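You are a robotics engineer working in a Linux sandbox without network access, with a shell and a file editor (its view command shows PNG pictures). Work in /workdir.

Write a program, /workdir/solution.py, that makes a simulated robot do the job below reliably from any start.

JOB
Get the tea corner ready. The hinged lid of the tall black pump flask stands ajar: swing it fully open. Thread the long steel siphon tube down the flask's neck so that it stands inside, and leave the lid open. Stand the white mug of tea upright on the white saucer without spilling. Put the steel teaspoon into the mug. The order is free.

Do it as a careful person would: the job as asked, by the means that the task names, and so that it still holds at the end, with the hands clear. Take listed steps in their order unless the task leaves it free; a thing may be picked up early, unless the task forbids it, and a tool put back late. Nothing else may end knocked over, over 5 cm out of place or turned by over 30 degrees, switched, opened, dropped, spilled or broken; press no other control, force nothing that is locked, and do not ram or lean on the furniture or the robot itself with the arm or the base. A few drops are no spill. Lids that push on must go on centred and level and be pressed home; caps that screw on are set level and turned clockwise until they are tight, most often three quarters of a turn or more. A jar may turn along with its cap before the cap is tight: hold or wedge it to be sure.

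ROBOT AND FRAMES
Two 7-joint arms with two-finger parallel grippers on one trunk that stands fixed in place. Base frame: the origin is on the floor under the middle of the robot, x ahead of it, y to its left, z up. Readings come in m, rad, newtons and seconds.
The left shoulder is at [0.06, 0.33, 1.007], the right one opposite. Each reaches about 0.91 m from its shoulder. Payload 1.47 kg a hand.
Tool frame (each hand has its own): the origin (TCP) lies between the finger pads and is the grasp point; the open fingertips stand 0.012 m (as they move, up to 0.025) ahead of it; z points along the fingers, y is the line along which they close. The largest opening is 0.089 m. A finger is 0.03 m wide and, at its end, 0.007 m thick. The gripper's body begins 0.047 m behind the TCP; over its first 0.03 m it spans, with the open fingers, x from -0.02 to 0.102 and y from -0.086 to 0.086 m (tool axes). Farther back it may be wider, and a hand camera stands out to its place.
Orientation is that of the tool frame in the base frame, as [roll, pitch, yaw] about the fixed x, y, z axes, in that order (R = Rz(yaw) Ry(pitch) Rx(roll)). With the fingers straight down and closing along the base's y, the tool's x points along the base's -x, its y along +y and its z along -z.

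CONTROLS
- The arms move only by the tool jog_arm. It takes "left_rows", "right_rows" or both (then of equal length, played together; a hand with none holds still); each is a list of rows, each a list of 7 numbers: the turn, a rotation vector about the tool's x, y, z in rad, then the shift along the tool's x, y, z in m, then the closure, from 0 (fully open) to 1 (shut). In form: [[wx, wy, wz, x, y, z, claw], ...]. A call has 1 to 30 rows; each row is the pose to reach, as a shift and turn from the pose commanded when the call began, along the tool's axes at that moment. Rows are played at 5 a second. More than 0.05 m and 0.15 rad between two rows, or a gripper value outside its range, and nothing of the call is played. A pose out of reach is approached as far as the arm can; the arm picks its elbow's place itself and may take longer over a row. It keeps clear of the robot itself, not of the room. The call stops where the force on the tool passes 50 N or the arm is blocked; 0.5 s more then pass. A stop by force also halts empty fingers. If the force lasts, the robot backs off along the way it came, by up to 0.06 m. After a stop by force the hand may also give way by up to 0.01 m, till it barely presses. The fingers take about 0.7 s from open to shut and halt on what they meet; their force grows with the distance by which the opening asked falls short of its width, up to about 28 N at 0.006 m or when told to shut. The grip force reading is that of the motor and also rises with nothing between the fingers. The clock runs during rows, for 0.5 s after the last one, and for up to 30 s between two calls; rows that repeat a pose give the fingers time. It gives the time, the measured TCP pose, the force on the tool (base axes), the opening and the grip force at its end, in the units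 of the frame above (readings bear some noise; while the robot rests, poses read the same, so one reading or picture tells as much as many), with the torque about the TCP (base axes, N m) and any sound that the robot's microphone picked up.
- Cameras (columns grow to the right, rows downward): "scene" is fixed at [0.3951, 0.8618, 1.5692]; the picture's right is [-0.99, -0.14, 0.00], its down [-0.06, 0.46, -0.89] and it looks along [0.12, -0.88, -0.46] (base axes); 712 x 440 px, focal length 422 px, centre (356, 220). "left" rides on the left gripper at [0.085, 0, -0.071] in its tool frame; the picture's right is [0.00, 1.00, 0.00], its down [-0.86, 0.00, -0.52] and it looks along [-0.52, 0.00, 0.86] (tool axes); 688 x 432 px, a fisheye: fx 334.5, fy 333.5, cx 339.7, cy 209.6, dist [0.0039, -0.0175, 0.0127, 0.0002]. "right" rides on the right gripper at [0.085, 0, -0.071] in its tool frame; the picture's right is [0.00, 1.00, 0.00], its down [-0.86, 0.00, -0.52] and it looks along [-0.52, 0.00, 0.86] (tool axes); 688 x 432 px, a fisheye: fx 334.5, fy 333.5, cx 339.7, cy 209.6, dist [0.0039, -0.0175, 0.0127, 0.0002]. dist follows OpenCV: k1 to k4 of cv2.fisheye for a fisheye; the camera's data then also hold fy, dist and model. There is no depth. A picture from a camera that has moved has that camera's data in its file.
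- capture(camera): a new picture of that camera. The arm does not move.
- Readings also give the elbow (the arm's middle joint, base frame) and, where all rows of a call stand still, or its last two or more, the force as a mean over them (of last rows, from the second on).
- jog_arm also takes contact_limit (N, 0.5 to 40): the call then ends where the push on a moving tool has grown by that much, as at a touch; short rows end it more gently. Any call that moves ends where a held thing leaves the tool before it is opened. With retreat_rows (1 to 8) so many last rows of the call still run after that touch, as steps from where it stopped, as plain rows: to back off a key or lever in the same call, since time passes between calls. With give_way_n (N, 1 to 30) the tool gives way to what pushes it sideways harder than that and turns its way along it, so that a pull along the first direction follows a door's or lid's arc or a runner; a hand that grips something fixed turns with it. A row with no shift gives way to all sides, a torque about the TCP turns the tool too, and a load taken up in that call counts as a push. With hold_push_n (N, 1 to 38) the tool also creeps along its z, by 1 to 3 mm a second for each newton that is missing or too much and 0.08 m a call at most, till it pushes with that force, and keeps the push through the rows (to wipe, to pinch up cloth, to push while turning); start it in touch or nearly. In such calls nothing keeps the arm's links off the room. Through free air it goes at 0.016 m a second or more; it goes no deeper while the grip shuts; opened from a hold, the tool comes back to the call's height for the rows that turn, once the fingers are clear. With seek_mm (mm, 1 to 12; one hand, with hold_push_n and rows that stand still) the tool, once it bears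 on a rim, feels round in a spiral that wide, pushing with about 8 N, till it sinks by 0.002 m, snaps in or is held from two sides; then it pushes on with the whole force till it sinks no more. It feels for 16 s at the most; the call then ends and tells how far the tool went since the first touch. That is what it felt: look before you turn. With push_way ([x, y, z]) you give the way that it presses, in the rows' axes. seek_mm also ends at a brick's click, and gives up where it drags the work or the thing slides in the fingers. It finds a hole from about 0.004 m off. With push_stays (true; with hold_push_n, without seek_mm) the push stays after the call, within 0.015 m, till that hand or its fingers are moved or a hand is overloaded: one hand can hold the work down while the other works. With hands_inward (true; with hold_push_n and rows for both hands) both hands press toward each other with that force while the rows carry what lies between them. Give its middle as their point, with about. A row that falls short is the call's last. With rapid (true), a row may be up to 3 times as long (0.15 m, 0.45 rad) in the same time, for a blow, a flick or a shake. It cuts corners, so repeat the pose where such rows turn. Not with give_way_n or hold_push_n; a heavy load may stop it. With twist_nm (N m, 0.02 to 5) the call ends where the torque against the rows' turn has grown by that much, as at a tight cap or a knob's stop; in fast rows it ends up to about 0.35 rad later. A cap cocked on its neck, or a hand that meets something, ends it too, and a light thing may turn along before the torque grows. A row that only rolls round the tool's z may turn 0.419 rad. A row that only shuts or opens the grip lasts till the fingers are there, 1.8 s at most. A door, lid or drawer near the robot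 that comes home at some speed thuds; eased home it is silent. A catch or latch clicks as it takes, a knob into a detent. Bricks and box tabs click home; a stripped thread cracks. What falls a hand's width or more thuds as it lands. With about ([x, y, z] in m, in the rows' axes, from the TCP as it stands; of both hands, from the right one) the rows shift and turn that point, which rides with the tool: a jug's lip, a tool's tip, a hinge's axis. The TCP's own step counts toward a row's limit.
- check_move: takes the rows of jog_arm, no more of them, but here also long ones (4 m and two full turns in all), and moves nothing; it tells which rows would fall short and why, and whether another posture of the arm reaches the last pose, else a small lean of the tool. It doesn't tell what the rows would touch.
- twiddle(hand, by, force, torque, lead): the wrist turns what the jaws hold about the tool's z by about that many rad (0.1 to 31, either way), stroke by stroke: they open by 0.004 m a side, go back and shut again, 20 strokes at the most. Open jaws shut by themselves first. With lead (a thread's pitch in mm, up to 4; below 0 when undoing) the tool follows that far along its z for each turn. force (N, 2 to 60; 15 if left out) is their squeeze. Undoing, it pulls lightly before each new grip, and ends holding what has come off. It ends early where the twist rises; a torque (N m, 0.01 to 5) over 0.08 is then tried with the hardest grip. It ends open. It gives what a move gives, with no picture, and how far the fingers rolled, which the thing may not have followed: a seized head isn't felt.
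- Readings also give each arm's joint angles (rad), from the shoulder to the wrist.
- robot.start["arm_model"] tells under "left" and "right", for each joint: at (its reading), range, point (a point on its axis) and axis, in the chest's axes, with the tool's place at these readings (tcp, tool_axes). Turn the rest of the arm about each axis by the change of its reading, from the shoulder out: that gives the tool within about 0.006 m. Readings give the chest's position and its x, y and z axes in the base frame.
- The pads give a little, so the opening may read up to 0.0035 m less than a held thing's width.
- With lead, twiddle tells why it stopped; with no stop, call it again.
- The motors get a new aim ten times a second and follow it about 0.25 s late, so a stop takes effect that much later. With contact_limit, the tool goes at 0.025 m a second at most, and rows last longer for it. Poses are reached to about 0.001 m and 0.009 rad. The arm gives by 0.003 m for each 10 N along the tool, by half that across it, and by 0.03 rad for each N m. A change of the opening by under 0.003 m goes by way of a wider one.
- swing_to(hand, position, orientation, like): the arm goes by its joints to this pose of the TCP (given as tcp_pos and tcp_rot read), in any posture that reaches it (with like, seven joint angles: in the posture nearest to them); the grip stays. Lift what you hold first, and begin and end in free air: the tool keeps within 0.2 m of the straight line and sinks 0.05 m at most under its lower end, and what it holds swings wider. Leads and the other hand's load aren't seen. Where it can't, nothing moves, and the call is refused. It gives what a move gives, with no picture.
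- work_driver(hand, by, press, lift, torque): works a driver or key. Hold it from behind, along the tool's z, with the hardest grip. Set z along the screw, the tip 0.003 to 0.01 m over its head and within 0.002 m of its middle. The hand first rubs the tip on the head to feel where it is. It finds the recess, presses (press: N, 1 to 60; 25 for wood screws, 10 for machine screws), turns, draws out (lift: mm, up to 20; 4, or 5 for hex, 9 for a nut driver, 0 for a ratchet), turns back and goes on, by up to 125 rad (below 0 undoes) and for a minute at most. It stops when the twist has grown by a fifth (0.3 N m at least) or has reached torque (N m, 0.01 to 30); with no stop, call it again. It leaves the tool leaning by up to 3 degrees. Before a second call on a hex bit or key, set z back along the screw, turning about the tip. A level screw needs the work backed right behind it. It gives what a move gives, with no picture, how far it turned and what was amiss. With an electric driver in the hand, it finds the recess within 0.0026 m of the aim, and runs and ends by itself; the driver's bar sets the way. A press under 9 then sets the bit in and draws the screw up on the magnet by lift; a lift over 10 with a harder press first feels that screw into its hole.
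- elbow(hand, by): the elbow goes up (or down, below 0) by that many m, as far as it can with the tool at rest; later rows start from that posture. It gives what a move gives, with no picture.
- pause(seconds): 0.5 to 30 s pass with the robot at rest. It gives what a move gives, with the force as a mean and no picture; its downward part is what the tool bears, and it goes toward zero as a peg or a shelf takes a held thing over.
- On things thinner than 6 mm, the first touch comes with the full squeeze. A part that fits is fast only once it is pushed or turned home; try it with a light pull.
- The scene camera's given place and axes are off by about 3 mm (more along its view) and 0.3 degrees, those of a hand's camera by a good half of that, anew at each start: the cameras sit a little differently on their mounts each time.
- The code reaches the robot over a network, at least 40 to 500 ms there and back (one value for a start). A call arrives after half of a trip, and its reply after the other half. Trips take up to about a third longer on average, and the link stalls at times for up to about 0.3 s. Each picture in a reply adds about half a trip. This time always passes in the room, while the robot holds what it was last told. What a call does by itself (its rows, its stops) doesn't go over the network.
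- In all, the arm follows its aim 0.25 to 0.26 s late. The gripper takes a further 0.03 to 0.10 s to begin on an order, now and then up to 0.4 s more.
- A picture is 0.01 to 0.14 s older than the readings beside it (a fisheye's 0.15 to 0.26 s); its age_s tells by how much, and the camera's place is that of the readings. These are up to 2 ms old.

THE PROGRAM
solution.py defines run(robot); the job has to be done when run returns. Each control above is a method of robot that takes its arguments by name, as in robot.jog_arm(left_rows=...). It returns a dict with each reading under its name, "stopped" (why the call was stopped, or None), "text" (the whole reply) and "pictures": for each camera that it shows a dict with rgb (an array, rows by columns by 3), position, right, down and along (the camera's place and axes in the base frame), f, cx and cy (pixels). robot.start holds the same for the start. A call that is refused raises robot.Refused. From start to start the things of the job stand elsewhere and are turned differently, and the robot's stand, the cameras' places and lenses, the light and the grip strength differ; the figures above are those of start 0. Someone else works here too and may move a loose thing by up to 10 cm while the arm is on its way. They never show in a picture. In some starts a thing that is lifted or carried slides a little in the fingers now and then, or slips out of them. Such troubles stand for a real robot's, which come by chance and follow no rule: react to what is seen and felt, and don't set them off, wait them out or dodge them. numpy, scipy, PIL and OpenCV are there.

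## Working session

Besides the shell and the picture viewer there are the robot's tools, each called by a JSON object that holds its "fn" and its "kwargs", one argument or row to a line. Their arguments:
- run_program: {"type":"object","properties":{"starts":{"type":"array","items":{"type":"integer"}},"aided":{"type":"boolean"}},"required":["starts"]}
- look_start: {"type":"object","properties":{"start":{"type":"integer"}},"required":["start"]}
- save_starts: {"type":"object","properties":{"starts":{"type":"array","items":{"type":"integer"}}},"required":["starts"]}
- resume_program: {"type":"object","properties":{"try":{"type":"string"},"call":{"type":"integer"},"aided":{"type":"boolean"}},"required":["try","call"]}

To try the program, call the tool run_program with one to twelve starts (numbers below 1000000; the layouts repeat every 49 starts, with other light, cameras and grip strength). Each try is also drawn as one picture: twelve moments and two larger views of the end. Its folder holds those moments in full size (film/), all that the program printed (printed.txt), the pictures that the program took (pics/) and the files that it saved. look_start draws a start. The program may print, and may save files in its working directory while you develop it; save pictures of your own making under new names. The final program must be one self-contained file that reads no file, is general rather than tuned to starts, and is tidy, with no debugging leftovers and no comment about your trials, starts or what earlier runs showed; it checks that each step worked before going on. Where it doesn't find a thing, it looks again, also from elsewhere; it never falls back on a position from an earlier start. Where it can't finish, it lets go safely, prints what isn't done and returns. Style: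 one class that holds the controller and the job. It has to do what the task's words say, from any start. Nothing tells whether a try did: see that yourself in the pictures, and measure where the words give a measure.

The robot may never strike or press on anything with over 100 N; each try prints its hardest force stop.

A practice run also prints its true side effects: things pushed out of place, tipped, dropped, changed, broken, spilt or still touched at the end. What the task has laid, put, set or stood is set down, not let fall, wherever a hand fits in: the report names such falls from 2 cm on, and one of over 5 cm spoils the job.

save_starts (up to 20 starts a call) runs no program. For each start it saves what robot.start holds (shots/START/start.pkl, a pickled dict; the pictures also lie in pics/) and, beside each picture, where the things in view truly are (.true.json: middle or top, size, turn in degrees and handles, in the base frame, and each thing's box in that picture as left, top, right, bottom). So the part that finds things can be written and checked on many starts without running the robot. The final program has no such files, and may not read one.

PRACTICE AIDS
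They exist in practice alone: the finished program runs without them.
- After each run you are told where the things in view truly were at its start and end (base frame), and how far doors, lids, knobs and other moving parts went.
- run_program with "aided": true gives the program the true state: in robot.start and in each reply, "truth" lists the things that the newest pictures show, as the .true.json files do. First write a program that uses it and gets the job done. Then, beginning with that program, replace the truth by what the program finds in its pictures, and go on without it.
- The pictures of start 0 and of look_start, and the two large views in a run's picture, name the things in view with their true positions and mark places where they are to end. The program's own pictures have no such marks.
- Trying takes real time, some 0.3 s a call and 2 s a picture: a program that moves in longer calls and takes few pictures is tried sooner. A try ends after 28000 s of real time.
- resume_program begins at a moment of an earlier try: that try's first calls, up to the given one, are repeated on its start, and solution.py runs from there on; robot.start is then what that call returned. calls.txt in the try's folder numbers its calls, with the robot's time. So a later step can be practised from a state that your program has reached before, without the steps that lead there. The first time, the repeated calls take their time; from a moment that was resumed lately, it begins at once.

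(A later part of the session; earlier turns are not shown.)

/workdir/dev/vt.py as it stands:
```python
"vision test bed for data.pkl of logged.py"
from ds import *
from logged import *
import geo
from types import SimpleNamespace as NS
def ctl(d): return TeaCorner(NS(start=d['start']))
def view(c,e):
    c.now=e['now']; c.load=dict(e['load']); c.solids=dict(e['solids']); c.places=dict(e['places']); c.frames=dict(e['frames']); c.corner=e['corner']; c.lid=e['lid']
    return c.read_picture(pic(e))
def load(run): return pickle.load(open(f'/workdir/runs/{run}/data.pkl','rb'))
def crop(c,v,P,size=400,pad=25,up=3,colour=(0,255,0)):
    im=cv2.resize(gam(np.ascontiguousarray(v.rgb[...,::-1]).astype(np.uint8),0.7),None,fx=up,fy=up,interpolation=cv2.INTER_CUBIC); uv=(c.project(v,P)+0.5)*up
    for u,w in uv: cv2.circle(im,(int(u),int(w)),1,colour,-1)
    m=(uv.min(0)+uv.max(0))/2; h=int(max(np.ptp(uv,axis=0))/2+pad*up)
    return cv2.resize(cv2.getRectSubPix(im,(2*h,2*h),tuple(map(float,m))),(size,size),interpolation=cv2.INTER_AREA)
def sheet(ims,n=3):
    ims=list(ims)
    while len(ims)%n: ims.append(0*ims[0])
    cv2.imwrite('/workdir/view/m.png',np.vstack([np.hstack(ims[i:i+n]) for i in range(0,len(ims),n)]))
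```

```bash
cd /workdir; cat dev/fitw.py; cat dev/py; (CAP=4000 dev/py dev/fitw.py spoon 3 0.04 > /tmp/fit_spoon.txt 2>&1 &)
```

```text
"fits stroke weights: fitw.py name rounds [l1]; weights kept in /workdir/dev/w_NAME.npy"
from vt import *
from scipy.optimize import minimize
import os,glob,multiprocessing as mp
ring,line=TeaCorner.ring,np.linspace
hx=line(-.066,.018,16); handle=np.c_[hx,0*hx,np.interp(hx,(-.068,-.045,0,.02),(.001,.002,.01,.012))]
bowl=lambda k,n: ring(np.array([.022,.014,0])*k,.008,n)+.047*X
flank=lambda d: np.r_[handle[::2]+d*Y,handle[::2]-d*Y]
tube=line(-.04*Z,-.206*Z,20)
CAND={
'mug':[("edge",.65,ring(.038,.088,40)),("edge",.1,ring(.0345,.088,24)),("light",.1,ring(.0365,.089,20)),("edge",.45,MUG_HANDLE,.006),("light",.05,MUG_HANDLE),("dark",.1,ring(.015,.045,6)),("edge",.2,ring(.037,.004,20)),
 ("edge",0,line(.015*Z,.08*Z,8),.0375),("plain",0,ring(.028,.085,12)),("plain",0,MUG_HANDLE),("plain",0,ring(.03,.015,12)),("plain",0,ring(.03,.05,12)),("edge",0,ring(.034,.048,16)),("light",0,ring(.03,.015,12)),("edge",0,ring(.05,.088,20))],
'saucer':[("edge",1.2,ring(.0805,.0195,48)),("plain",.25,ring(.07,.018,16)),("light",.15,ring(.073,.019,16)),("light",-.2,ring(.087,.019,16)),("plain",0,ring(.035,.008,8)),("plain",0,ring(.092,.019,16))],
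'spoon':[("edge",.25,handle[:8],.0038),("edge",.25,handle[8:],.0025),("edge",.3,bowl(1,20)),("light",0,handle),("edge",-.15,handle,.009),("dark",0,flank(.006)),("dark",0,bowl(1.25,10)),("edge",-.1,line(-.11*X,-.078*X,6),.003),
 ("odd",.2,handle),("odd",.2,bowl(.85,14)),("odd",0,bowl(.4,6)),("odd",-.2,flank(.011)),("odd",-.2,bowl(1.6,12)),("odd",0,line(-.1*X,-.078*X,4)),("odd",0,bowl(2.3,12)),("odd",0,flank(.02)),
 ("green",.15,handle),("green",0,bowl(.5,8)),("green",0,flank(.011)),("green",0,bowl(1.6,12)),("edge",0,handle),("plain",0,flank(.011)),("plain",0,bowl(1,20)),("plain",0,flank(.0035)),("plain",0,bowl(1.6,12)),("edge",0,bowl(1.5,14)),("edge",0,line((.075,0,0),(.11,0,0),6),.003)],
'siphon':[("edge",.8,tube,.004),("plain",.1,tube[::2]),("dark",.25,ring(.016,.002,8)),("dark",.1,line(.008*Z,.024*Z,3)),("edge",.2,ring(.0235,.005,16)),("edge",.2,ring(.0235,-.016,16)),("edge",.15,line(-.004*Z,.004*Z,3),.0235),
 ("edge",-.25,line(-.216*Z,-.245*Z,5),.004),("edge",-.2,tube[::2],.011),("edge",-.15,line(.04*Z,.07*Z,5),.004),
 ("edge",0,tube),("edge",0,ring(.0235,-.005,16)),("edge",0,ring(.0235,-.011,16)),("plain",0,ring(.012,.002,8)),("dark",0,ring(.036,0,12)),("dark",0,ring(.012,-.021,6)),("light",0,ring(.0235,-.0135,12)),("dark",0,line(.04*Z,.06*Z,4)),("light",0,tube[::2]),
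 ("plain",0,np.r_[tube[::2]+.014*Y,tube[::2]-.014*Y]),("edge",0,tube[::2],.02),("edge",0,line(-.01*Z,.01*Z,3),.004),("dark",0,tube[:8]),
 ("odd",0,tube),("odd",0,np.r_[tube[::2]+.014*Y,tube[::2]-.014*Y]),("green",0,tube),("odd",0,ring(.016,.002,8)),("odd",0,line(-.216*Z,-.245*Z,5)),("odd",0,ring(.04,0,12))]}
def strokes(name,w): return [(s[0],x,*s[2:]) for s,x in zip(CAND[name],w) if abs(x)>0.025]
def state(name,e,first):
    "true row, 'absent' or None"
    t=e['th'].get(NAME[name])
    if t is None or any(len(l) for l in e['load'].values()) and name!='saucer': return None
    if name=='siphon':
        if t['centre'][2]>1.0: return 'absent'
        if np.linalg.norm(np.subtract(t['centre'],first['flask siphon']['centre']))>0.002: return None
    elif name=='spoon':
        if t['centre'][2]>0.95: return 'absent'
        if t['tilt']>3 or t['centre'][2]>0.91: return None
    return true_row(name,e['th'])
def mine(args):
    f,name,w=args; out=[]; d=pickle.load(open(f,'rb')); c=ctl(d); c.look_of=lambda n: c.marks(*strokes(n,w)); first=d['data'][3]['th']; M=c.look_of(name); nabs=0
    for i,e in enumerate(d['data']):
        if e['cam']=='scene' or not any(k in e['tag'] for k in('look_over','look_at','check')): continue
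        tr=state(name,e,first)
        if tr is None: continue
        if np.random.default_rng(i+len(d['data'])+int(1000*abs(w).sum())).random()>50/len(d['data']): continue
        plan=c.from_above(view(c,e)); seen=[c.weigh(plan,name)]; cov=lambda r: -c.match(seen,c.standing(name,r),{'seen':M['seen']})/CHANCE; pos=np.zeros((0,3)); vis=0
        if not isinstance(tr,str):
            pos=c.climb(lambda r: c.match(seen,c.standing(name,r),M)-50*np.maximum(np.linalg.norm(r[:,:2]-tr[:2],axis=1)-0.005,0)-5*np.maximum(abs(r[:,2]-tr[2])-0.08,0),np.tile(tr,(4,1)),(.002,.002,.03*(name!='saucer')),10,16)[0][:1]
            vis=cov(pos)[0]*(np.linalg.norm(plan.position-np.r_[tr[:2],.9])<0.5)
        if vis<0.4:
            nabs+=1; pos=pos[:0]
            if nabs%3!=1: continue
        row,sc=c.search(name,[plan]); neg=c.rivals[0]
        if len(pos):
            flips=pos+c.rng.normal(0,1,(16,3))*(.01,.01,(name!='saucer')*(1.5 if name=='mug' else .1))
            if name=='spoon': flips[8:,2]+=np.pi; flips[:,:2]+=c.rng.normal(0,.025,(16,1))*c.bearing(tr[2])[:2]
            neg=np.r_[neg,c.climb(lambda r: c.match(seen,c.standing(name,r),M),flips,(.002,.002,.03*(name!='saucer')),6,8)[0]]
        far=np.ones(len(neg),bool); ok=True
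        if not isinstance(tr,str):
            P=c.carry(c.standing(name,neg),M['seen'][:,:3]); Q=c.carry(c.standing(name,tr[None])[0],M['seen'][:,:3]); far=np.linalg.norm(P[:,:,None]-Q,axis=-1).min((1,2))>0.012
            keep=((np.linalg.norm(neg[:,:2]-tr[:2],axis=1)>0.009)|(np.abs(wrap(neg[:,2]-tr[2]))>0.25))&(far|bool(len(pos))); neg,far=neg[keep],far[keep]
            ok=np.linalg.norm(row[:2]-tr[:2])<0.009 and abs(wrap(row[2]-tr[2]))<0.25
        rows=np.r_[pos,neg]
        if not len(rows): continue
        F=np.array([c.match(seen,c.standing(name,rows),{k[0]:c.marks(CAND[name][0][:1]+(0,)+CAND[name][0][2:],(k[0],1,*k[2:]))[k[0]]}) for k in CAND[name]]).T
        out.append(dict(s=f.split('/')[-2][1:]+'#%d'%i,tag=e['tag'],F=F,cov=cov(rows),pos=len(pos),ok=ok,vis=vis,far=np.r_[[False]*len(pos),far].astype(bool)))
    return out
def fit(pool,w0,l1=0.01,K=14,free=None):
    sg=lambda x: 1/(1+np.exp(-x))
    def loss(w):
        L=0;g=0; 
        for o in pool:
            G=o['F']/np.maximum(o['cov'],0.7)[:,None]
            if o['pos']:
                sc=(o['F']@w-CHANCE*o['cov'])*K; p=np.exp(sc-sc.max()); p/=p.sum(); L+=-np.log(p[0]+1e-12); g=g+K*(p@o['F']-o['F'][0])
                z=K*(G[0]@w-0.66*min(1,o['vis']/0.8)); L+=np.logaddexp(0,-z); g=g-K*sg(-z)*G[0]
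            if o['far'].any():
                G=G[o['far']]; z=np.r_[K*(G@w-0.55),0]; p=np.exp(z-z.max()); L+=z.max()+np.log(p.sum()); g=g+K*(p[:-1]/p.sum())@G
        a=np.sqrt(w*w+1e-4)
        return L/len(pool)+0.02*w@w+l1*a.sum(),(g/len(pool)+0.04*w+l1*w/a)*(1 if free is None else free)
    r=minimize(loss,w0*(1 if free is None else free),jac=True,method='L-BFGS-B'); return r.x,r.fun
def report(obs,w):
    P=[o for o in obs if o['pos']]; like=lambda o:(o['F']@w)/np.maximum(o['cov'],0.7); raw=lambda o:o['F']@w-CHANCE*o['cov']
    print('pos',len(P),'wrong',[o['s'] for o in P if raw(o).argmax()][:8],'like',np.percentile([like(o)[0] for o in P],(0,5,25,50)).round(2),'gap',np.percentile([raw(o)[0]-raw(o)[1:].max(initial=-9) for o in P],(5,25,50)).round(2),
          'neg',np.percentile([like(o)[o['far']].max() for o in obs if o['far'].any()],(50,90,98,100)).round(2),flush=True)
if __name__=='__main__':
    name=sys.argv[1]; fn='/workdir/dev/w_%s.npy'%name; w=np.array([s[1] for s in CAND[name]],float); pool=[]
    if os.path.exists(fn): v=np.load(fn); w[:len(v)]=v
    files=[f for f in sorted(glob.glob('/workdir/runs/0*/data.pkl')) if f.split('/')[-2]>'015']
    for r in range(int(sys.argv[2])):
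        with mp.Pool(2) as p: obs=sum(p.map(mine,[(f,name,w) for f in files]),[])
        report(obs,w); pool+=obs; pickle.dump(pool,open('/tmp/pool_%s.pkl'%name,'wb'))
        w,L=fit(pool,w,float(sys.argv[3]) if len(sys.argv)>3 else 0.02); print('loss %.3f'%L,w.round(2).tolist()); report(obs,w); np.save(fn,w)
#!/bin/bash
PYTHONPATH=/workdir/dev:$PYTHONPATH OMP_NUM_THREADS=1 OPENBLAS_NUM_THREADS=1 python3 "$@" > /tmp/py_out.$$ 2>&1
head -c ${CAP:-5000} /tmp/py_out.$$; [ $(stat -c %s /tmp/py_out.$$) -gt ${CAP:-5000} ] && echo "...CUT" && tail -c 400 /tmp/py_out.$$; rm -f /tmp/py_out.$$
```

```bash
cd /workdir; cat dev/parts/2c_flask.py dev/parts/2d_track.py dev/parts/3a_take.py
```

```text
    # ---------------------------------------------------------------- finding the flask

    def flask_shapes(self):
        """The convex parts of the flask, from the farthest to the nearest: (whether it is black, its corners)."""
        turned = [np.concatenate([self.ring(*ring, 20) for ring in rings]) for rings in FLASK_RINGS]
        mirrored = [np.r_[half, np.multiply(half, (1, -1, 1))] for half in FLASK_HALVES]
        return mirrored[:3] + turned[:3] + mirrored[3:] + [part + 0.0686 * X for part in turned[3:]]

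    def darkness(self, view, smear):
        """A measure whose sum is highest over a dark patch that a lighter ground surrounds."""
        gx, gy = self.slopes(view.shade, smear)
        size = np.sqrt(gx * gx + gy * gy + (0.06 / smear) ** 2)
        outflow = cv2.Sobel(gx / size, -1, 1, 0, scale=0.125) + cv2.Sobel(gy / size, -1, 0, 1, scale=0.125)
        usual = np.median(view.shade[view.free > 0])
        dark = np.clip((usual - 0.5 - view.shade) / 0.3, -1, 1)
        distance = np.linalg.norm(self.corner + (0.3, 0.3, 1.1) - view.position)
        return view, (outflow + dark * np.float32(20 * max(distance, 0.3) / view.f)) * view.free

    def flask_match(self, seen, rows, parts=range(10)):
        """How well the views bear out the flask's outline for rows of x, y, heading and lid angle."""
        frames, shapes = self.pose(rows[:, :3] * (1, 1, 0), self.spin(Z, rows[:, 2])), self.flask_shapes()
        lids = frames @ self.pose(HINGE, self.spin(-Y, rows[:, 3]))
        corners, total = [self.carry(lids if k > 6 else frames, shapes[k]) for k in parts], np.zeros(len(rows))
        for view, evidence in seen:
            outlines = [np.clip(self.project(view, points), -900, 1500) for points in corners]
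            low = np.clip(np.min([part.min(1) for part in outlines], 0), 0, evidence.shape[::-1]).astype(int)
            high = np.clip(np.max([part.max(1) for part in outlines], 0) + 2, 0, evidence.shape[::-1]).astype(int)
            outlines = [np.int32(np.round(8 * (part - low[:, None]))) for part in outlines]
            for n in np.flatnonzero((high > low).all(1)):
                patch = evidence[low[n, 1]:high[n, 1], low[n, 0]:high[n, 0]]
                mask = np.zeros(patch.shape, np.uint8)
                for k, outline in zip(parts, outlines):
                    cv2.fillConvexPoly(mask, cv2.convexHull(outline[n]), int(k != 4), cv2.LINE_8, 3)
                total[n] += cv2.mean(patch, mask)[0] * cv2.countNonZero(mask)
        return total

    def search_flask(self, views, finest):
        """The flask's x, y, heading and lid angle that fit the views, last of all the finest, and a score: over 1 if it is there."""
        rough, sharp = [self.darkness(view, 2.5) for view in views], [self.darkness(view, 1.0) for view in finest]
        places = self.grid(np.arange(0.05, 0.5, 0.015), np.arange(0.05, 0.72, 0.015)).reshape(-1, 3) + self.corner
        rows = np.c_[places, np.zeros(len(places))]
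        rows = rows[np.argsort(-self.flask_match(rough, rows, (3, 4, 5)))[:8]]
        rows = self.climb(lambda rows: self.flask_match(rough, rows, (3, 4, 5)), rows, (.012, .012, 0, 0), 6, 6)[0]
        rows = rows[np.sort(np.unique(np.round(rows / 0.03), axis=0, return_index=True)[1])[:3]]
        place, heading, lid = self.mesh(np.arange(len(rows)), np.arange(24) * np.pi / 12, (0.6, 1.1, LID_OPEN))
        rows = np.c_[rows[place, :2], heading, lid]
        rows = rows[np.argsort(-self.flask_match(rough, rows))[:10]]
        rows = self.climb(lambda rows: self.flask_match(rough, rows), rows, (.007, .007, .12, .15), 7, 8)[0]
        rows = np.r_[rows[:3], np.c_[rows[:2, :3], [LID_OPEN] * 2]]
        rows, values = self.climb(lambda rows: self.flask_match(sharp, rows), rows, (.004, .004, .05, .05), 10, 12)
        return rows[0], values[0] / sum(view.f / np.linalg.norm(view.position - (*rows[0, :2], 1.1)) for view in finest)

    # ---------------------------------------------------------------- keeping track of the things

    def hinge(self, angle):
        return self.frames["flask"] @ self.pose(HINGE, self.spin(-Y, angle))

    def note_flask(self, row):
        frame = self.frames["flask"] = self.pose(row[:3] * (1, 1, 0), self.spin(Z, row[2]))
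        self.lid = row[3]
        self.solids["flask"] = self.build(FLASK, frame) + [self.post(0, 0, 0.068, 1.14, 1.176, frame, bore=0.059)]
        self.solids["lid"] = self.build(LID, self.hinge(self.lid))

    def note(self, name, row):
        self.places[name], self.frames[name] = row, self.standing(name, row[None])[0]
        self.solids[name] = self.build(SHAPES[name], self.frames[name])

    def watch(self):
        self.scenes.append(self.capture("scene"))
        return self.scenes[-1]

    def look_over(self, spot):
        points = self.corner + (*spot, COUNTER + 0.02) + self.grid(np.linspace(-.13, .13, 3), np.linspace(-.17, .17, 3))
        return self.from_above(self.look(points.reshape(-1, 3), ["unseen", *SHAPES], (0.3, 0.38), (1.0, np.pi / 2)))

    def look_at(self, name, row, plans=()):
        points = self.carry(self.standing(name, row[None])[0], self.look_of(name)["seen"][:, :3])
        own, nearest = ["unseen", name] + ["saucer"] * (name == "mug"), 0.24 if name == "siphon" else 0.2
        return self.from_above(self.look(points, own, (nearest, nearest + 0.07), (1.1, np.pi / 2),
                                         [plan.position for plan in plans]))

    def find_flask(self, sides):
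        """Looks at the flask from one side or two, until it is seen as it was expected."""
        views = []
        for _ in range(4):
            flask, lid = self.frames["flask"], self.lid
            points = np.r_[self.carry(flask, [(0, 0, 1.05), (.13, 0, 1.15), (0, 0, 1.17), (-.1, 0, 1.1)]),
                           self.carry(self.hinge(lid), [(.19, 0, 0), (.07, 0, .04)])]
            avoid = [*self.carry(flask, [(.3, 0, 1.3), (-.3, 0, 1.3)]), *(view.position for view in views)]
            scene = self.watch()
            views = views[-1:] + [self.look(points, ["flask", "lid", "siphon", "unseen"], (0.3, 0.42), (0, 0.8), avoid)]
            row, score = self.search_flask([scene, *views], views)
            if score > 1:
                self.note_flask(row)
                distance, angle = self.apart(flask, self.frames["flask"])
                if len(views) >= sides and distance < 0.012 and angle < 0.12 and abs(self.lid - lid) < LID_SLACK:
                    return
        raise Trouble("the flask cannot be made out")

    def find(self, name):
        """Looks for a thing where it was last seen, then all over the counter, and notes its place."""
        self.watch()
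        best, place = LIKELY, None
        for spot in [None] * (name in self.places) + SPOTS:
            with suppress(NoWay):
                row, likeness = self.search(name, [self.look_over(spot)]) if spot else (self.places[name], SURE)
                plans = []
                while likeness > LIKELY and len(plans) < 2:
                    aimed = row
                    plans.append(self.look_at(name, aimed, plans))
                    row, likeness = self.search(name, plans)
                    if likeness > SURE and np.linalg.norm(row[:2] - aimed[:2]) < 0.04:
                        return self.note(name, row)
                if likeness > best:
                    best, place = likeness, row
        if place is None:
            raise Lost(f"the {name} is nowhere to be seen")
        return self.note(name, place)

    def confirm(self, name):
        """Makes sure that the scene camera shows no change where a thing stands."""
        earlier, view = self.scenes[::-1], self.watch()
        area = self.outline(view, self.solids[name]) > 0
        for before in earlier:
            both = area & (view.free * before.free > 0)
            if both.sum() > 0.3 * area.sum():
                if np.corrcoef(view.slope[both].ravel(), before.slope[both].ravel())[0, 1] < 0.4:
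                    raise Trouble(f"the {name} has been moved")
                return

    def check(self, name, hand):
        """Looks at a thing that the hand has come close to, and betters its place."""
        if name == "flask":
            return self.confirm(name)
        known, plan = self.places[name], self.from_above(self.capture(hand))
        row, likeness = self.search(name, [plan], known)
        near = np.linalg.norm(row[:2] - known[:2]) < 0.012
        if likeness > SURE:
            unturned = near and (name == "mug" or np.cos(row[2] - known[2]) > 0.99)
            return self.note(name, np.r_[row[:2], known[2]] if unturned else row)
        if not (near and likeness > CHANCE) and self.in_sight(name, plan) > 0.5:
            raise Trouble(f"the {name} is no longer where it was")

    def follow_shift(self, name, planned, way):
        """The way moved along with a thing that is close to where the way was planned for."""
        distance, angle = self.apart(planned, self.frames[name])
        if distance > 0.015 or angle > 0.2:
            raise Trouble(f"the {name} has been moved")
        return self.frames[name] @ np.linalg.inv(planned) @ way

    # ---------------------------------------------------------------- taking and letting go

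    def backing(self, poses, *distances):
        """Ways that lie these distances behind the tool poses."""
        return np.stack([poses @ self.pose(-distance * Z) for distance in distances], -3)

    def take(self, hand, name, way, widths):
        """Feels along the way with an eye on the thing and shuts the fingers; backs out unless they hold such a width."""
        opening, planned, passed = WIDEST * (1 - self.claw[hand]), self.frames[name], []
        try:
            for pose in way[1:]:
                passed.insert(0, self.aim[hand])
                self.check(name, hand)
                if self.ease(hand, [self.follow_shift(name, planned, pose)], 4, step=0.004) > 0.007:
                    raise Trouble(f"something is in the way to the {name}")
            self.set_fingers(hand, 0.0)
            if not widths[0] < self.opening(hand) < widths[1]:
                raise Trouble(f"the fingers missed the {name}")
            self.trail = [self.aim[hand]]
        except Trouble:
            self.set_fingers(hand, opening)
            self.jog(hand, passed, step=0.015)
            raise

    def hold(self, hand, name, frame, balls):
        """Notes that a thing with this pose now rides in the hand, midway between the fingers."""
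        inside = np.linalg.inv(self.aim[hand]) @ frame
        inside[1, 3] = 0
        self.held, self.grip, self.width = name, np.linalg.inv(inside), self.opening(hand)
        self.load[hand] = np.c_[self.carry(inside, balls[:, :3]), balls[:, 3]]
        self.solids.pop(name, None)
        self.lifted.add(name)

    def release(self, hand):
        """Notes that the held thing now rests under the hand; gives its name."""
        name, frame = self.held, self.aim[hand] @ np.linalg.inv(self.grip)
        ahead = frame[:, 2 if name == "siphon" else 0]
        self.note(name, np.array([frame[0, 3], frame[1, 3], np.arctan2(ahead[1], ahead[0])]))
        self.held, self.load[hand] = None, np.zeros((0, 4))
        return name

    def let_go(self, hand, opening, way):
        """Opens the fingers and backs off as in the way's last step, a little higher if the hand catches."""
        self.set_fingers(hand, opening)
        self.scenes = []
        if self.held:
            self.release(hand)
        away = self.aim[hand] @ np.linalg.inv(way[-2]) @ way[-1]
        if self.ease(hand, [away], 3) > 0.01:
            self.ease(hand, self.shifted([self.aim[hand], away], 0.012 * Z), 3)

    def put_back(self, hand):
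        """Carries the held thing back the way it came and sets it down."""
        floor = self.trail[0][2, 3]
        self.jog(hand, [self.aim[hand]] + [pose for pose in self.trail[::-1] if pose[2, 3] > floor + 0.015])
        self.ease(hand, [self.shifted(self.aim[hand], (floor - 0.003 - self.aim[hand][2, 3]) * Z)], 3, step=0.003)
        self.let_go(hand, self.opening(hand) + 0.016, self.backing(self.aim[hand], 0.0, 0.06))
```

```bash
cd /workdir; sed -n 1,240p dev/parts/3b_job.py
```

```text
    # ---------------------------------------------------------------- the lid

    def lid_pushes(self, angles, count=5000):
        """Ways in which the shut fingers slip under the lid's beak and carry it over, and their merits."""
        rand = self.rng.uniform
        hinges, fingers, lid = self.hinge(angles), self.finger_balls(0.0), self.build(LID)
        pad = fingers[:, 3] < 0.01
        axes = self.facing(rand(-np.pi, np.pi, count), rand(-0.5, 0.7, count), rand(-np.pi, np.pi, count))
        axes = self.spin(-self.frames["flask"][:3, 1], rand(0, 1, (count, 1)) * (angles - angles.mean())) @ axes[:, None]
        axes = np.swapaxes(hinges[:, :3, :3], 1, 2) @ axes
        axes = axes[axes[..., 2, 2].min(1) > -0.45]
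        slant = np.maximum(-axes[..., 2, 2], 0)
        own = self.pose((0.172, 0, -0.04) - (0.014 + 0.02 * slant[..., None]) * axes[..., 2], axes)
        for _ in range(5):
            own[..., 2, 3] += np.minimum(self.hand_gap(own, fingers[pad], lid[-2:]), 0.04)
        clear = self.hand_gap(own, np.concatenate([HAND_BALLS, fingers[~pad]]), lid).min(1) > 0.005
        own, slant = own[clear], slant[clear].max(1)
        before, after = self.backing(self.shifted(own[:, 0], -0.02 * Z), 0.045, 0.0), self.shifted(own[:, -1:], -0.035 * Z)
        turning = np.linalg.norm(own[:, 0, :3, :3] - own[:, -1, :3, :3], axis=(1, 2))
        return np.concatenate([hinges[0] @ before, hinges @ own, hinges[-1] @ after], 1), 0.2 * turning - 3 * slant ** 2

    def lid_pinches(self, angles):
        """Ways in which the fingers take the lid's beak by its sides, from behind, and turn with it."""
        out, pitch, roll = self.mesh((0.150, 0.160, 0.170), np.radians(np.arange(40, 95, 3)), (0, np.pi))
        axes = self.facing(0.0, pitch, roll)
        own = self.pose(out[:, None] * X + 0.012 * Z - 0.011 * axes[..., 2], axes)
        own = own[self.hand_gap(own, HAND_BALLS, self.build(LID)) > 0.005]
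        hinges = self.hinge(angles)
        ways = [hinges[0] @ self.backing(own, 0.06, 0.03), hinges @ own[:, None], hinges[-1] @ self.backing(own, 0.055)]
        return np.concatenate(ways, 1), np.zeros(len(own))

    def reach_lid(self):
        """Brings a hand to the lid, to swing it all the way or else half of it; gives the hand, its way and its opening."""
        for goal in (LID_OPEN + 0.025, (self.lid + LID_OPEN) / 2):
            for strokes, opening in ((self.lid_pushes, 0.0), (self.lid_pinches, 0.075)):
                ways, merit = strokes(np.linspace(self.lid, goal, 7))
                room = self.hand_gap(ways, self.bare_balls(opening), self.scenery(["lid"])).min(1)
                good = np.flatnonzero((room > 0.01) & (self.spare_reach(ways).min(1) > 0))[:400]
                self.solids["lid"] = self.build(LID, self.hinge(self.lid)) + self.build(LID, self.hinge(goal))
                merit = (merit + np.minimum(room, 0.035) / 0.035)[good]
                with suppress(NoWay):
                    hand, k = self.approach(ways[good], dict.fromkeys(HANDS, merit), opening, "to the lid")
                    return hand, ways[good[k]], opening, goal
        raise NoWay("no safe way found to the lid")

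    def swing_lid(self):
        hand, way, opening, goal = self.reach_lid()
        if opening:
            self.take(hand, "flask", way[:3], (0.02, 0.062))
        else:
            self.confirm("flask")
            if self.ease(hand, way[1:2], 3) > 0.007:
                self.move(hand, way[:1])
                raise Trouble("something is in the way to the lid")
        if self.ease(hand, way[2:-1], 20 if opening else 8) < 0.015:
            self.lid = min(goal, LID_OPEN)
            self.solids["lid"] = self.build(LID, self.hinge(goal))
        self.let_go(hand, opening, way)

    def lid_is_open(self):
        self.find_flask(1)
        return self.lid > LID_OPEN - LID_SLACK

    # ---------------------------------------------------------------- the siphon

    def siphon_grips(self):
        """Tool poses in the siphon's frame, across its flange at several slants and depths, and their merits."""
        slant, roll, short = self.mesh(np.radians([12, 20, 28, 36, 44]), (0, np.pi), (0.004, 0.011))
        axes = self.facing(0.0, slant, roll)
        return self.pose(0.001 * Z - short[:, None] * axes[..., 2], axes), 100 * (0.011 - short)

    def siphon_picks(self, frame):
        """Clear ways down to the grips on the lying siphon: the ways, their grips and their merits."""
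        grips, merit = self.siphon_grips()
        grip, twist = self.mesh(np.arange(len(grips)), (-0.15, 0.0, 0.15))
        ways = self.backing(frame @ self.pose(axes=self.spin(Z, twist)) @ grips[grip], 0.08, 0.03, 0.0)
        balls = self.bare_balls(SIPHON_OPENING)
        room = self.hand_gap(ways, balls, self.scenery(["counter", "siphon", "spoon"])).min(1)
        free = (room > 0.008) & (self.hand_gap(ways[:, -1], balls, self.solids["counter"]) > 0.001)
        on_spoon = self.hand_gap(ways[:, -1], balls, self.solids.get("spoon", [])) < 0.002
        return ways[free], grip[free], (merit[grip] + np.minimum(room, 0.03) / 0.03 - 2 * np.abs(twist) - on_spoon)[free]

    def threaded(self, rise, lean, heading, lift=0.0):
        """Poses of the siphon this far short of its seat, its tube through the neck's middle; a lean of 1 just fits."""
        size = np.linalg.norm(lean, axis=-1) + 1e-9
        most = np.interp(rise, [0.008, 0.016, 0.045, 0.08, 0.11], [0.0, 0.25, 0.30, 0.40, 0.55]) + 5 * lift
        axes = self.spin(self.bearing(np.arctan2(lean[..., 0], -lean[..., 1])), most * np.minimum(size, 1))
        place = self.carry(self.frames["flask"], (NECK - 0.008) * Z)
        place = place + axes[..., 2] * np.expand_dims(SIPHON_SEAT + 0.008 + rise, -1)
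        return self.pose(place + np.expand_dims(lift, -1) * Z, axes @ self.spin(Z, heading))

    def threading_room(self, frames, tools, hands):
        """The least spare room that hand and tube have at the flask, beyond what each part of the scene needs."""
        balls = self.bare_balls(SIPHON_WIDTH + 0.004)
        return np.minimum.reduce([
            self.hand_gap(tools, balls, self.scenery(["flask", "lid", "siphon"])) - 0.010,
            self.hand_gap(tools, balls, self.solids["flask"] + self.solids["lid"]) - 0.003,
            self.hand_gap(frames, SIPHON_BALLS[3:], self.solids["lid"] + self.solids["flask"][1:]) + 0.002,
            0.3 * self.spare_reach(tools, hands)])

    def threadings(self, grips, rise, hands):
        """Tool ways that thread the siphon to this far short of its seat and back away: ways, grips and merits.

        A way is bred from a row of numbers: its grip, its heading, its last lean, its first lean and its turn.
        """
        rises = np.array([0.1865, 0.1865, 0.145] + [r for r in reversed(RISES) if r >= rise] + [rise])
        lift, part = np.r_[0.058, 0.02, np.zeros(len(rises) - 2)], np.interp(rises, [rise + 0.03, 0.18], [0, 1])

        def end_room(rows):
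            frames = self.threaded(rise, rows[:, 2:4], rows[:, 1])
            tools = frames @ grips[rows[:, 0].astype(int)]
            return np.minimum(self.threading_room(frames, tools, hands), self.threading_room(frames, away(tools), hands))

        def lay_out(rows):
            lean = rows[:, None, 2:4] + part[:, None] * (rows[:, None, 4:6] - rows[:, None, 2:4])
            frames = self.threaded(rises, lean, rows[:, 1:2] + part * np.clip(rows[:, 6:], -0.6, 0.6), lift)
            ways = frames @ grips[rows[:, :1].astype(int)]
            ways[:, -1] = away(ways[:, -1])
            room = self.threading_room(frames, ways, hands)
            merit = (np.minimum(room[:, :-4].min(1), 0.015) / 0.015 + np.minimum(room[:, -4:].min(1), 0.006) / 0.012
                     - np.arccos(np.minimum(frames[:, [1, -1], 2, 2], 1)) @ (0.7, 1.0))
            return ways, merit + 500 * np.minimum(room.min(1), 0), room.min(1) > 0

        def away(tools):
            return self.shifted(tools @ self.pose(-0.045 * Z), 0.008 * Z)

        rand = self.rng.uniform
        rows = np.c_[self.rng.integers(len(grips), size=3000), rand(-np.pi, np.pi, 3000), rand(-0.8, 0.8, (3000, 5))]
        rows = rows[np.argsort(-np.minimum(end_room(rows), 0), kind="stable")[:150 + 5 * len(grips)]]
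        rows, room = self.climb(lambda rows: np.minimum(end_room(rows), 0.001), rows, (0, .15, .5, .5, 0, 0, 0), 6, 4)
        rows = rows[room > -0.0005]
        if len(rows):
            rows = self.climb(lambda rows: lay_out(rows)[1], rows, (0, .04, .15, .15, .7, .7, .3), 7, 2 + 100 // len(rows))[0]
        ways, merit, free = lay_out(rows)
        return ways[free], rows[free, 0].astype(int), merit[free]

    def pick_siphon(self, may_shift):
        """Takes the siphon by its head, in a grip with which it can be lowered far; gives the hand."""
        self.find("siphon")
        grips, balls = self.siphon_grips()[0], self.bare_balls(SIPHON_OPENING)
        ways, grip, merit = self.siphon_picks(self.frames["siphon"])
        reach = {hand: self.prospects(hand, ways, balls) for hand in HANDS}
        worth = {hand: np.full(len(grips), -np.inf) for hand in HANDS}
        for rise, cost in RISES.items():
            threadings, used, value = self.threadings(grips, rise, HANDS)
            for hand in HANDS:
                value_here = value + self.prospects(hand, threadings, self.bare_balls(SIPHON_WIDTH)) - cost
                np.maximum.at(worth[hand], used, value_here)
            best = max(np.max(worth[hand][grip] + merit + reach[hand], initial=-np.inf) for hand in HANDS)
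            if best > 5.7 - cost:
                break
        if may_shift and best < max(values.max() for values in worth.values()) + 0.5:
            with suppress(NoWay):
                self.shift_siphon()
            return self.pick_siphon(False)
        hand, k = self.approach(ways, {hand: worth[hand][grip] + merit for hand in HANDS}, SIPHON_OPENING, "to the siphon")
        self.take(hand, "siphon", ways[k], (0.038, 0.052))
        self.hold(hand, "siphon", self.frames["siphon"], SIPHON_BALLS)
        self.move(hand, [self.shifted(self.aim[hand], 0.02 * Z), self.shifted(ways[k, 0], 0.01 * Z)], step=0.012)
        return hand

    def siphon_moves(self):
        """The best low paths that bring the lying siphon to where a hand can get at its head, and their merits."""
        siphon, rand, count, part = self.frames["siphon"], self.rng.uniform, 600, np.linspace(0, 1, 7)
        middle, turns = self.carry(siphon, -0.05 * Z), rand(-1, 1, count) * rand(0, np.pi, count)
        shifts = np.c_[self.corner[:2] + rand((0.05, 0.1), (0.3, 0.6), (count, 2)) - middle[:2], np.zeros(count)]
        paths = self.pose(middle + shifts[:, None] * part[:, None], self.spin(Z, turns[:, None] * part))
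        paths = paths @ self.pose(-middle) @ siphon
        gaps = self.hand_gap(paths, SIPHON_BALLS, self.scenery(["counter", "siphon", "spoon"]))
        free = (gaps[:, 1:].min(1) > np.minimum(gaps[:, 0], 0.005)) & (gaps[:, -1] > 0.02)
        free &= self.hand_gap(paths[:, -1], SIPHON_BALLS, self.solids.get("spoon", [])) > 0.01
        free &= self.carry(paths[:, -1], SIPHON_BALLS[:, :3])[..., 0].min(1) > self.corner[0] + 0.05
        merit = (np.array([np.sum(self.siphon_picks(path[-1])[2]) for path in paths[free]]) / 40 - paths[free, -1, 1, 2]
                 - 3 * np.linalg.norm(shifts[free], axis=1) - 0.2 * np.abs(turns[free]))
        best = np.argsort(-merit)[:16]
        return paths[free][best], merit[best]

    def shift_siphon(self):
        """Takes the siphon by its tube and lays it where a hand can get at its head."""
        along, slant, lean, roll, depth = self.mesh(np.linspace(0.05, 0.19, 6), np.linspace(-0.9, 0.9, 7), (-0.3, 0, 0.3),
                                                    (0, np.pi), (0.004, 0.007, 0.011))
        axes = self.spin(Z, lean) @ self.facing(0.0, slant, roll)
        short = self.fingertip(0.028) - (depth - 0.015 * np.abs(np.sin(slant))) / np.cos(slant)
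        grips, balls = self.pose(-along[:, None] * Z - short[:, None] * axes[..., 2], axes), self.bare_balls(0.028)
        clear = self.hand_gap(self.frames["siphon"] @ grips, balls, self.solids["counter"]) > 0.001
        paths, merit = self.siphon_moves()
        merit = (merit[:, None] - (6 * along + np.abs(slant) + np.abs(lean) - 100 * depth)[clear]).ravel()
        tools = (paths[:, None] @ grips[clear, None]).reshape(-1, *paths.shape[1:])
        ways = np.concatenate([self.backing(tools[:, 0], 0.08, 0.03, 0.0), self.shifted(tools, 0.02 * Z),
                               self.backing(tools[:, -1], 0.0, 0.07)], 1)
        room = self.hand_gap(ways, balls, self.scenery(["counter", "siphon", "spoon"])).min(1)
        merit += np.minimum(room, 0.03) / 0.03
        good = np.array([k for k in np.argsort(-merit) if room[k] > 0.006][:300], int)
        hand, k = self.approach(ways[good], dict.fromkeys(HANDS, merit[good]), 0.028, "to shift the siphon")
        way = ways[good[k]]
        self.take(hand, "siphon", way[:3], (0.003, 0.012))
        self.hold(hand, "siphon", self.frames["siphon"], SIPHON_BALLS)
        self.move(hand, way[3:-2], step=0.012, turn=0.06)
        self.ease(hand, way[-2:-1], 3, step=0.004)
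        self.let_go(hand, 0.028, way)

    def reach_neck(self, hand):
        """Brings the siphon's tip over the neck; gives the tool's way down."""
        for rise in RISES:
            ways, _, merit = self.threadings(self.grip[None], rise, [hand])
            merit -= [0.5 * self.apart(self.aim[hand], way[0])[1] for way in ways]
            with suppress(NoWay):
                return ways[self.bring(hand, ways, merit, "to the neck", self.bare_balls(SIPHON_WIDTH))]
        raise NoWay("no safe way found into the flask's neck")

    def siphon_has_slid(self, hand):
        """Looks from the side, with the other hand, at how the siphon sits in the fingers, and notes a change."""
        tool, inside, tube = self.aim[hand], np.linalg.inv(self.grip), np.linspace(-0.04 * Z, -0.205 * Z, 24)
        points, across = self.carry(tool @ inside, tube), np.cross(Y, inside[:3, 2])
        edgewise = points.mean(0) + np.outer((-1, 1), tool[:3, :3] @ across)
        view = self.look(points, [], (0.27, 0.65), (-0.2, 0.5), [*edgewise] * 2)
        self.rest(self.other(hand))
        slide, turn = self.mesh(np.linspace(-0.014, 0.014, 29), np.linspace(-0.5, 0.5, 201))
        frames = tool @ self.pose(slide[:, None] * across, self.spin(Y, turn)) @ inside
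        likeness = self.rod_match(view, self.carry(frames, tube), 0.004) - 5 * np.abs(slide) - 0.3 * np.abs(turn)
        best = np.argmax(likeness)
        self.gauged = slide[best], turn[best], likeness[best], self.carry(frames[best], -0.092 * Z)
        if likeness[best] < 0.4 or np.linalg.norm(self.carry(frames[best], tube[-1]) - points[-1]) < 0.007:
            return False
        self.hold(hand, "siphon", frames[best], SIPHON_BALLS)
        return True

    def thread_siphon(self):
        hand = self.pick_siphon(True)
        self.watch()
        for _ in range(3):
            way = self.reach_neck(hand)
            self.confirm("flask")
            if self.ease(hand, way[1:-1], 3) < 0.06:
                return self.let_go(hand, SIPHON_WIDTH + 0.008, way)
            self.move(hand, [pose for pose in way[-2::-1] if pose[2, 3] > self.aim[hand][2, 3]] + [way[0]], step=0.015)
            if not self.siphon_has_slid(hand):
                break
        raise Trouble("the tube did not go down the neck")
```

```bash
cd /workdir; sed -n 241,480p dev/parts/3b_job.py
```

```text
    def neck_is_covered(self):
        """Whether the siphon's black head hides the bright steel of the neck, from one of two sides."""
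        neck, places = self.carry(self.frames["flask"], NECK * Z), []
        disc = neck + np.concatenate([self.ring(radius, 0, 48) for radius in (.004, .01, .015, .019, .022)])
        for _ in range(2):
            view = self.look(disc[::12] + 0.012 * Z, ["siphon"], (0.18, 0.3), (0.7, 1.3), places)
            shades = self.sample(view.shade, self.project(view, disc[(disc - neck) @ (neck - view.position) > 0]))
            if np.percentile(shades, 97) < np.median(view.shade[view.free > 0]) - 0.1:
                return True
            places.append(view.position)
        return False

    def siphon_is_in(self):
        self.find_flask(2)
        if "siphon" not in self.lifted or not self.neck_is_covered():
            return False
        self.solids["siphon"] = [self.post(0, 0, 0.035, NECK, NECK + 0.05, self.frames["flask"])]
        return True

    # ---------------------------------------------------------------- the mug

    def mug_carries(self, mug, grips, height):
        """Tool ways that carry the upright mug straight to above the saucer, for several turns of it."""
        turns = np.array([0, 0.4, -0.4, 0.8, -0.8, 1.3, -1.3, 2.0, -2.0])
        heading = np.arctan2(mug[1, 0], mug[0, 0])
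        start, end = np.r_[mug[:2, 3], COUNTER + height], np.r_[self.places["saucer"][:2], COUNTER + height]
        places, part = np.linspace(start, end, 6), np.linspace(0, 1, 6)
        frames = self.pose(places, self.spin(Z, heading + turns[:, None] * part))
        frames = np.concatenate([frames, self.shifted(frames[:, -1:], (SAUCER_FLOOR - height) * Z)], 1)
        free = self.hand_gap(frames, MUG_BALLS, self.scenery(["counter", "mug", "saucer"])).min(1) > 0.003
        ways = frames[free, None] @ grips[:, None]
        ways = np.concatenate([ways, self.backing(ways[:, :, -1], 0.07)], 2)
        return ways, np.broadcast_to(-0.3 * np.abs(turns[free, None]), ways.shape[:2])

    def pick_mug(self):
        """Takes the mug from above, across its body; gives the hand."""
        heading, pitch, roll = self.mesh(np.arange(24) * np.pi / 12, np.radians([88, 72, 56]), (0, np.pi))
        axes = self.facing(heading, pitch, roll)
        grips = self.pose((MUG_HEIGHT - 0.036 + 0.05 * np.cos(pitch) ** 2)[:, None] * Z, axes)
        reaches, balls = self.backing(self.frames["mug"] @ grips, 0.09, 0.045, 0.0), self.bare_balls(WIDEST)
        free = (self.hand_gap(reaches, balls, self.solids["mug"]).min(1) > 0.003) & (np.abs(np.sin(heading)) < 0.8)
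        carries, merit = self.mug_carries(self.frames["mug"], grips[free], MUG_CARRY)
        merit = (merit + pitch[free] - 0.7 * np.abs(np.sin(heading[free]))).ravel()
        ways = np.concatenate([np.broadcast_to(reaches[free], carries.shape[:2] + (3, 4, 4)), carries], 2)
        ways = ways.reshape(-1, *ways.shape[2:])
        room = self.hand_gap(ways, balls, self.scenery(["mug"])).min(1)
        merit = merit + np.minimum(room, 0.03) / 0.03
        good = np.array([k for k in np.argsort(-merit) if room[k] > 0.008][:300], int)
        hand, k = self.approach(ways[good], dict.fromkeys(HANDS, merit[good]), WIDEST, "to the mug")
        self.take(hand, "mug", ways[good[k], :3], (0.066, 0.083))
        self.hold(hand, "mug", self.frames["mug"], MUG_BALLS)
        return hand

    def mug_way(self, hand, height):
        """The best way to carry the held mug low and level to the saucer, set it down and back away."""
        for extra in (0.0, 0.02, 0.06):
            ways, merit = self.mug_carries(self.aim[hand] @ np.linalg.inv(self.grip), self.grip[None], height + extra)
            ways, merit, balls = ways[:, 0], merit[:, 0], self.bare_balls(WIDEST)
            along, good = self.follow(hand, np.tile(self.joints(hand), (len(ways), 1)), ways)
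            worth, safe = self.rate(hand, along, balls)
            good &= safe & (self.hand_gap(ways, balls, self.scenery()).min(1) > 0.005)
            if good.any():
                return ways[np.argmax(np.where(good, worth + merit, -np.inf))]
        raise NoWay("no safe way found to the saucer")

    def carry_mug(self, hand, poses):
        """Carries the mug a short stretch at a time; tells whether it still hangs in the hand at the end."""
        way = self.trace([self.aim[hand], *poses], 0.008, 0.05)
        for stretch in np.array_split(way, (len(way) + 2) // 3):
            self.move(hand, stretch)
            if self.now[hand + "_ft_force"][2] > -MUG_PULL:
                return False
        return True

    def place_mug(self):
        hand, height = self.pick_mug(), MUG_CARRY
        for _ in range(4):
            way, saucer = self.mug_way(hand, height), self.frames["saucer"][:3, 3]
            if self.carry_mug(hand, way[:-2]):
                self.check("saucer", hand)
                shift = self.frames["saucer"][:3, 3] - saucer
                if np.linalg.norm(shift) < 0.015:
                    if self.ease(hand, self.shifted(way[-3:-1], [shift, shift - 0.012 * Z]), 3, step=0.003) < 0.001:
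                        break
                    return self.let_go(hand, WIDEST, way)
            elif np.linalg.norm((self.aim[hand][:3, 3] - saucer)[:2]) > SAUCER_RADIUS + MUG_RADIUS + 0.005:
                self.let_go(hand, WIDEST, way)
                raise Trouble("the mug slid down onto the counter")
            else:
                height, self.trail = height + 0.025, list(self.shifted(self.trail, 0.025 * Z))
        raise Trouble("the mug did not come down on the saucer")

    def mug_is_placed(self):
        self.find("saucer")
        self.find("mug")
        return np.linalg.norm(self.places["mug"][:2] - self.places["saucer"][:2]) < 0.014

    # ---------------------------------------------------------------- the spoon

    def spoon_grips(self):
        """Tool poses in the spoon's frame, across its handle with the fingertips on the counter, and their merits."""
        along, slant, roll = self.mesh((-0.046, -0.034), (-0.4, -0.2, 0, 0.2, 0.4, 0.6), (0, np.pi))
        axes = self.facing(0.0, np.pi / 2 - slant, roll)
        tips = np.c_[along + 0.008 * np.sign(slant), 0 * slant, 0.015 * np.abs(np.sin(slant))]
        return self.pose(tips - self.fingertip(0.01) * axes[..., 2], axes), -3 * np.abs(slant)

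    def spoon_dips(self, grips):
        """Tool ways that raise the spoon over bare counter, stand it in the mug and back away: ways, grips and merits."""
        rand, count, mug = self.rng.uniform, 1200, self.frames["mug"][:3, 3]
        grip, heading, twist = self.rng.integers(len(grips), size=count), rand(-np.pi, np.pi, count), rand(-1, 1, count)
        short, aside = self.rng.choice((0.0, 0.006, 0.012), count), 0.15 * self.bearing(rand(-1.7, 0.0, count))
        out, up, lean = np.array([(0.004, 0.045, 0.3), *[(0.004, MUG_HEIGHT + 0.03, 0.3)] * 2, (0.002, MUG_HEIGHT, 0.3),
                                  (0.006, 0.045, 0.36), (0.012, 0.009, 0.42)]).T
        tips = mug + self.bearing(heading)[:, None] * out[:, None] + Z * (up + short[:, None])[..., None]
        tips[:, :2] += aside[:, None]
        axes = self.spin(Z, heading)[:, None] @ self.spin(Y, np.pi / 2 - lean) @ self.spin(X, twist)[:, None]
        frames = self.pose(tips, axes) @ self.pose((-SPOON_LENGTH / 2, 0, -0.008))
        ways = frames @ grips[grip, None]
        ways = np.concatenate([ways, self.shifted(self.backing(ways[:, -1], 0.05), 0.015 * Z)], 1)
        free = self.hand_gap(ways, self.bare_balls(0.025), self.scenery(["spoon"])).min(1) > 0.002
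        free &= self.hand_gap(frames[:, 0], SPOON_BALLS, self.scenery(["spoon"])) > 0.015
        free = np.flatnonzero(free & (self.spare_reach(ways).min(1) > 0))[:250]
        detour = np.linalg.norm(tips[:, 0, :2] - self.places["spoon"][:2], axis=1)
        return ways[free], grip[free], (-0.4 * np.abs(twist) - 80 * short - 5 * detour)[free]

    def pick_spoon(self):
        """Takes the spoon by its handle and lifts it; gives the hand."""
        balls, (grips, grip_merit) = self.bare_balls(SPOON_OPENING), self.spoon_grips()
        grip, skew = self.mesh(np.arange(len(grips)), (0.0, 0.25, -0.25, 0.5, -0.5))
        pivots = grips[grip] @ self.pose(self.fingertip(0.01) * Z)
        pivots[:, :3, :3] = np.eye(3)
        frames = self.frames["spoon"] @ pivots @ self.pose(axes=self.spin(Z, skew)) @ np.linalg.inv(pivots)
        ways = np.stack([self.shifted(self.backing(frames @ grips[grip], back)[:, 0], up * Z)
                         for back, up in ((0.055, 0.02), (0, 0.02), (0, -0.003))], 1)
        others = self.scenery(["counter", "spoon"])
        room = self.hand_gap(ways, balls, others).min(1)
        free = (room > 0.003) & ((self.hand_gap(frames, SPOON_BALLS, others) > 0) | (skew == 0))
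        merit = np.where(free, np.minimum(room, 0.015) / 0.015 + grip_merit[grip] - 2 * np.abs(skew), -np.inf)
        dips, used, value = self.spoon_dips(grips)
        worth = {hand: np.full(len(grips), -np.inf) for hand in HANDS}
        for hand in HANDS:
            np.maximum.at(worth[hand], used, value + self.prospects(hand, dips, balls))
        hand, k = self.approach(ways, {hand: worth[hand][grip] + merit for hand in HANDS}, SPOON_OPENING, "to the spoon")
        self.take(hand, "spoon", ways[k], (0.0012, 0.02))
        self.hold(hand, "spoon", self.aim[hand] @ np.linalg.inv(grips[grip[k]]), SPOON_BALLS)
        self.move(hand, [self.shifted(self.aim[hand], 0.025 * Z)], step=0.012)
        return hand

    def place_spoon(self):
        self.find("mug")
        self.find("spoon")
        hand = self.pick_spoon()
        self.watch()
        ways, _, merit = self.spoon_dips(self.grip[None])
        way = ways[self.bring(hand, ways, merit, "to the mug")]
        self.confirm("mug")
        self.move(hand, way[1:3], step=0.02)
        if self.ease(hand, way[3:-1], 2.5) > 0.03:
            raise Trouble("the spoon did not go into the mug")
        self.let_go(hand, 0.025, way)

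    def tea_hidden(self, view):
        """The part of the dark pool of tea that something lighter hides."""
        mouth = self.outline(view, [self.post(0, 0, 0.03, MUG_HEIGHT, MUG_HEIGHT, self.frames["mug"])])
        blue = view.rgb[..., 2]
        tea = np.uint8(blue < 0.45 * np.percentile(blue[cv2.dilate(mouth, np.ones((15, 15))) > 0], 80)) * mouth
        if tea.sum() < 200:
            raise Trouble("the tea cannot be made out")
        pool = cv2.fillConvexPoly(np.zeros_like(tea), cv2.convexHull(cv2.findNonZero(tea)), 1)
        return 1 - cv2.mean(tea, cv2.erode(pool, np.ones((5, 5))))[0]

    def spoon_is_in(self):
        if "spoon" not in self.lifted:
            return False
        self.solids["spoon"] = [self.post(0, 0, 0.06, MUG_HEIGHT, 0.145, self.frames["mug"])]
        self.find("mug")
        rim = self.carry(self.frames["mug"], self.ring(MUG_RADIUS, MUG_HEIGHT, 8))
        return 0.02 < self.tea_hidden(self.look(rim, ["mug", "spoon"], (0.2, 0.27), (1.3, np.pi / 2))) < 0.26

    # ---------------------------------------------------------------- the job

    def survey(self):
        """Looks over the counter, so that the hands know what to keep clear of."""
        plans = [self.look_over(spot) for spot in SPOTS[:2]]
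        for name in HIDERS:
            row, likeness = self.search(name, plans)
            if likeness > LIKELY:
                self.note(name, row)
        if "mug" not in self.places:
            self.find("mug")
        del self.solids["unseen"]

    def attempt(self, is_done, act):
        """Acts until a step is seen to be done, a few times at most; tells whether it is."""
        troubles = []
        for tries_left in range(6, -1, -1):
            try:
                if is_done():
                    return True
                if tries_left:
                    act()
            except (Trouble, self.robot.Refused) as trouble:
                print(f"Trouble: {trouble}.")
                for hand in HANDS:
                    if len(self.load[hand]):
                        with suppress(Trouble):
                            self.put_back(hand)
                troubles.append(type(trouble))
                if troubles.count(Lost) == 2 or troubles.count(NoWay) == 3:
                    break
        return False

    def work(self):
        views = [self.read_picture(picture) for picture in self.now["pictures"].values()]
        self.find_room(views)
        self.note_flask(self.search_flask(views, views)[0])
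        self.attempt(lambda: "unseen" not in self.solids, self.survey)
        lid = "the flask's lid is not fully open", self.lid_is_open, self.swing_lid
        siphon = "the siphon is not seen in the flask", self.siphon_is_in, self.thread_siphon
        mug = "the mug is not seen on the saucer", self.mug_is_placed, self.place_mug
        spoon = "the spoon is not seen in the mug", self.spoon_is_in, self.place_spoon
        done = {lack: self.attempt(is_done, act) for lack, is_done, act in (lid, siphon, mug, spoon, mug, lid)}
        for hand in HANDS:
            self.attempt(lambda: self.resting[hand], lambda: self.rest(hand))
        undone = [lack for lack in done if not done[lack]]
        print("Not done: " + "; ".join(undone) + "." if undone else "The tea corner is ready.")


def run(robot):
    TeaCorner(robot).work()
```

```bash
sleep 420; cat /tmp/fit_spoon.txt; cat /tmp/py_out.* 2>/dev/null | head -30
```

```text
pos 166 wrong ['15_start131#13', '16_start146#27', '16_start146#28', '16_start146#33', '16_start2#24', '16_start2#38', '16_start205#1', '16_start205#2'] like [0.13 0.25 0.52 0.59] gap [-0.18  0.02  0.07] neg [0.46 0.58 0.68 1.  ]
loss 1.416 [0.27, -0.06, 0.18, 0.24, -0.01, 0.31, 0.1, -0.08, 0.26, 0.07, 0.26, -0.37, -0.37, -0.69, -0.48, -0.07, -0.1, 0.06, -0.24, 0.0, -0.04, -0.28, -0.14, -0.29, 0.07, 0.03, -0.22]
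pos 166 wrong ['16_start146#0', '16_start146#27', '16_start146#33', '16_start205#1', '16_start205#12', '16_start205#13', '16_start205#23', '16_start205#27'] like [0.1  0.38 0.75 0.92] gap [-0.07  0.07  0.18] neg [0.3  0.49 0.63 0.81]
```

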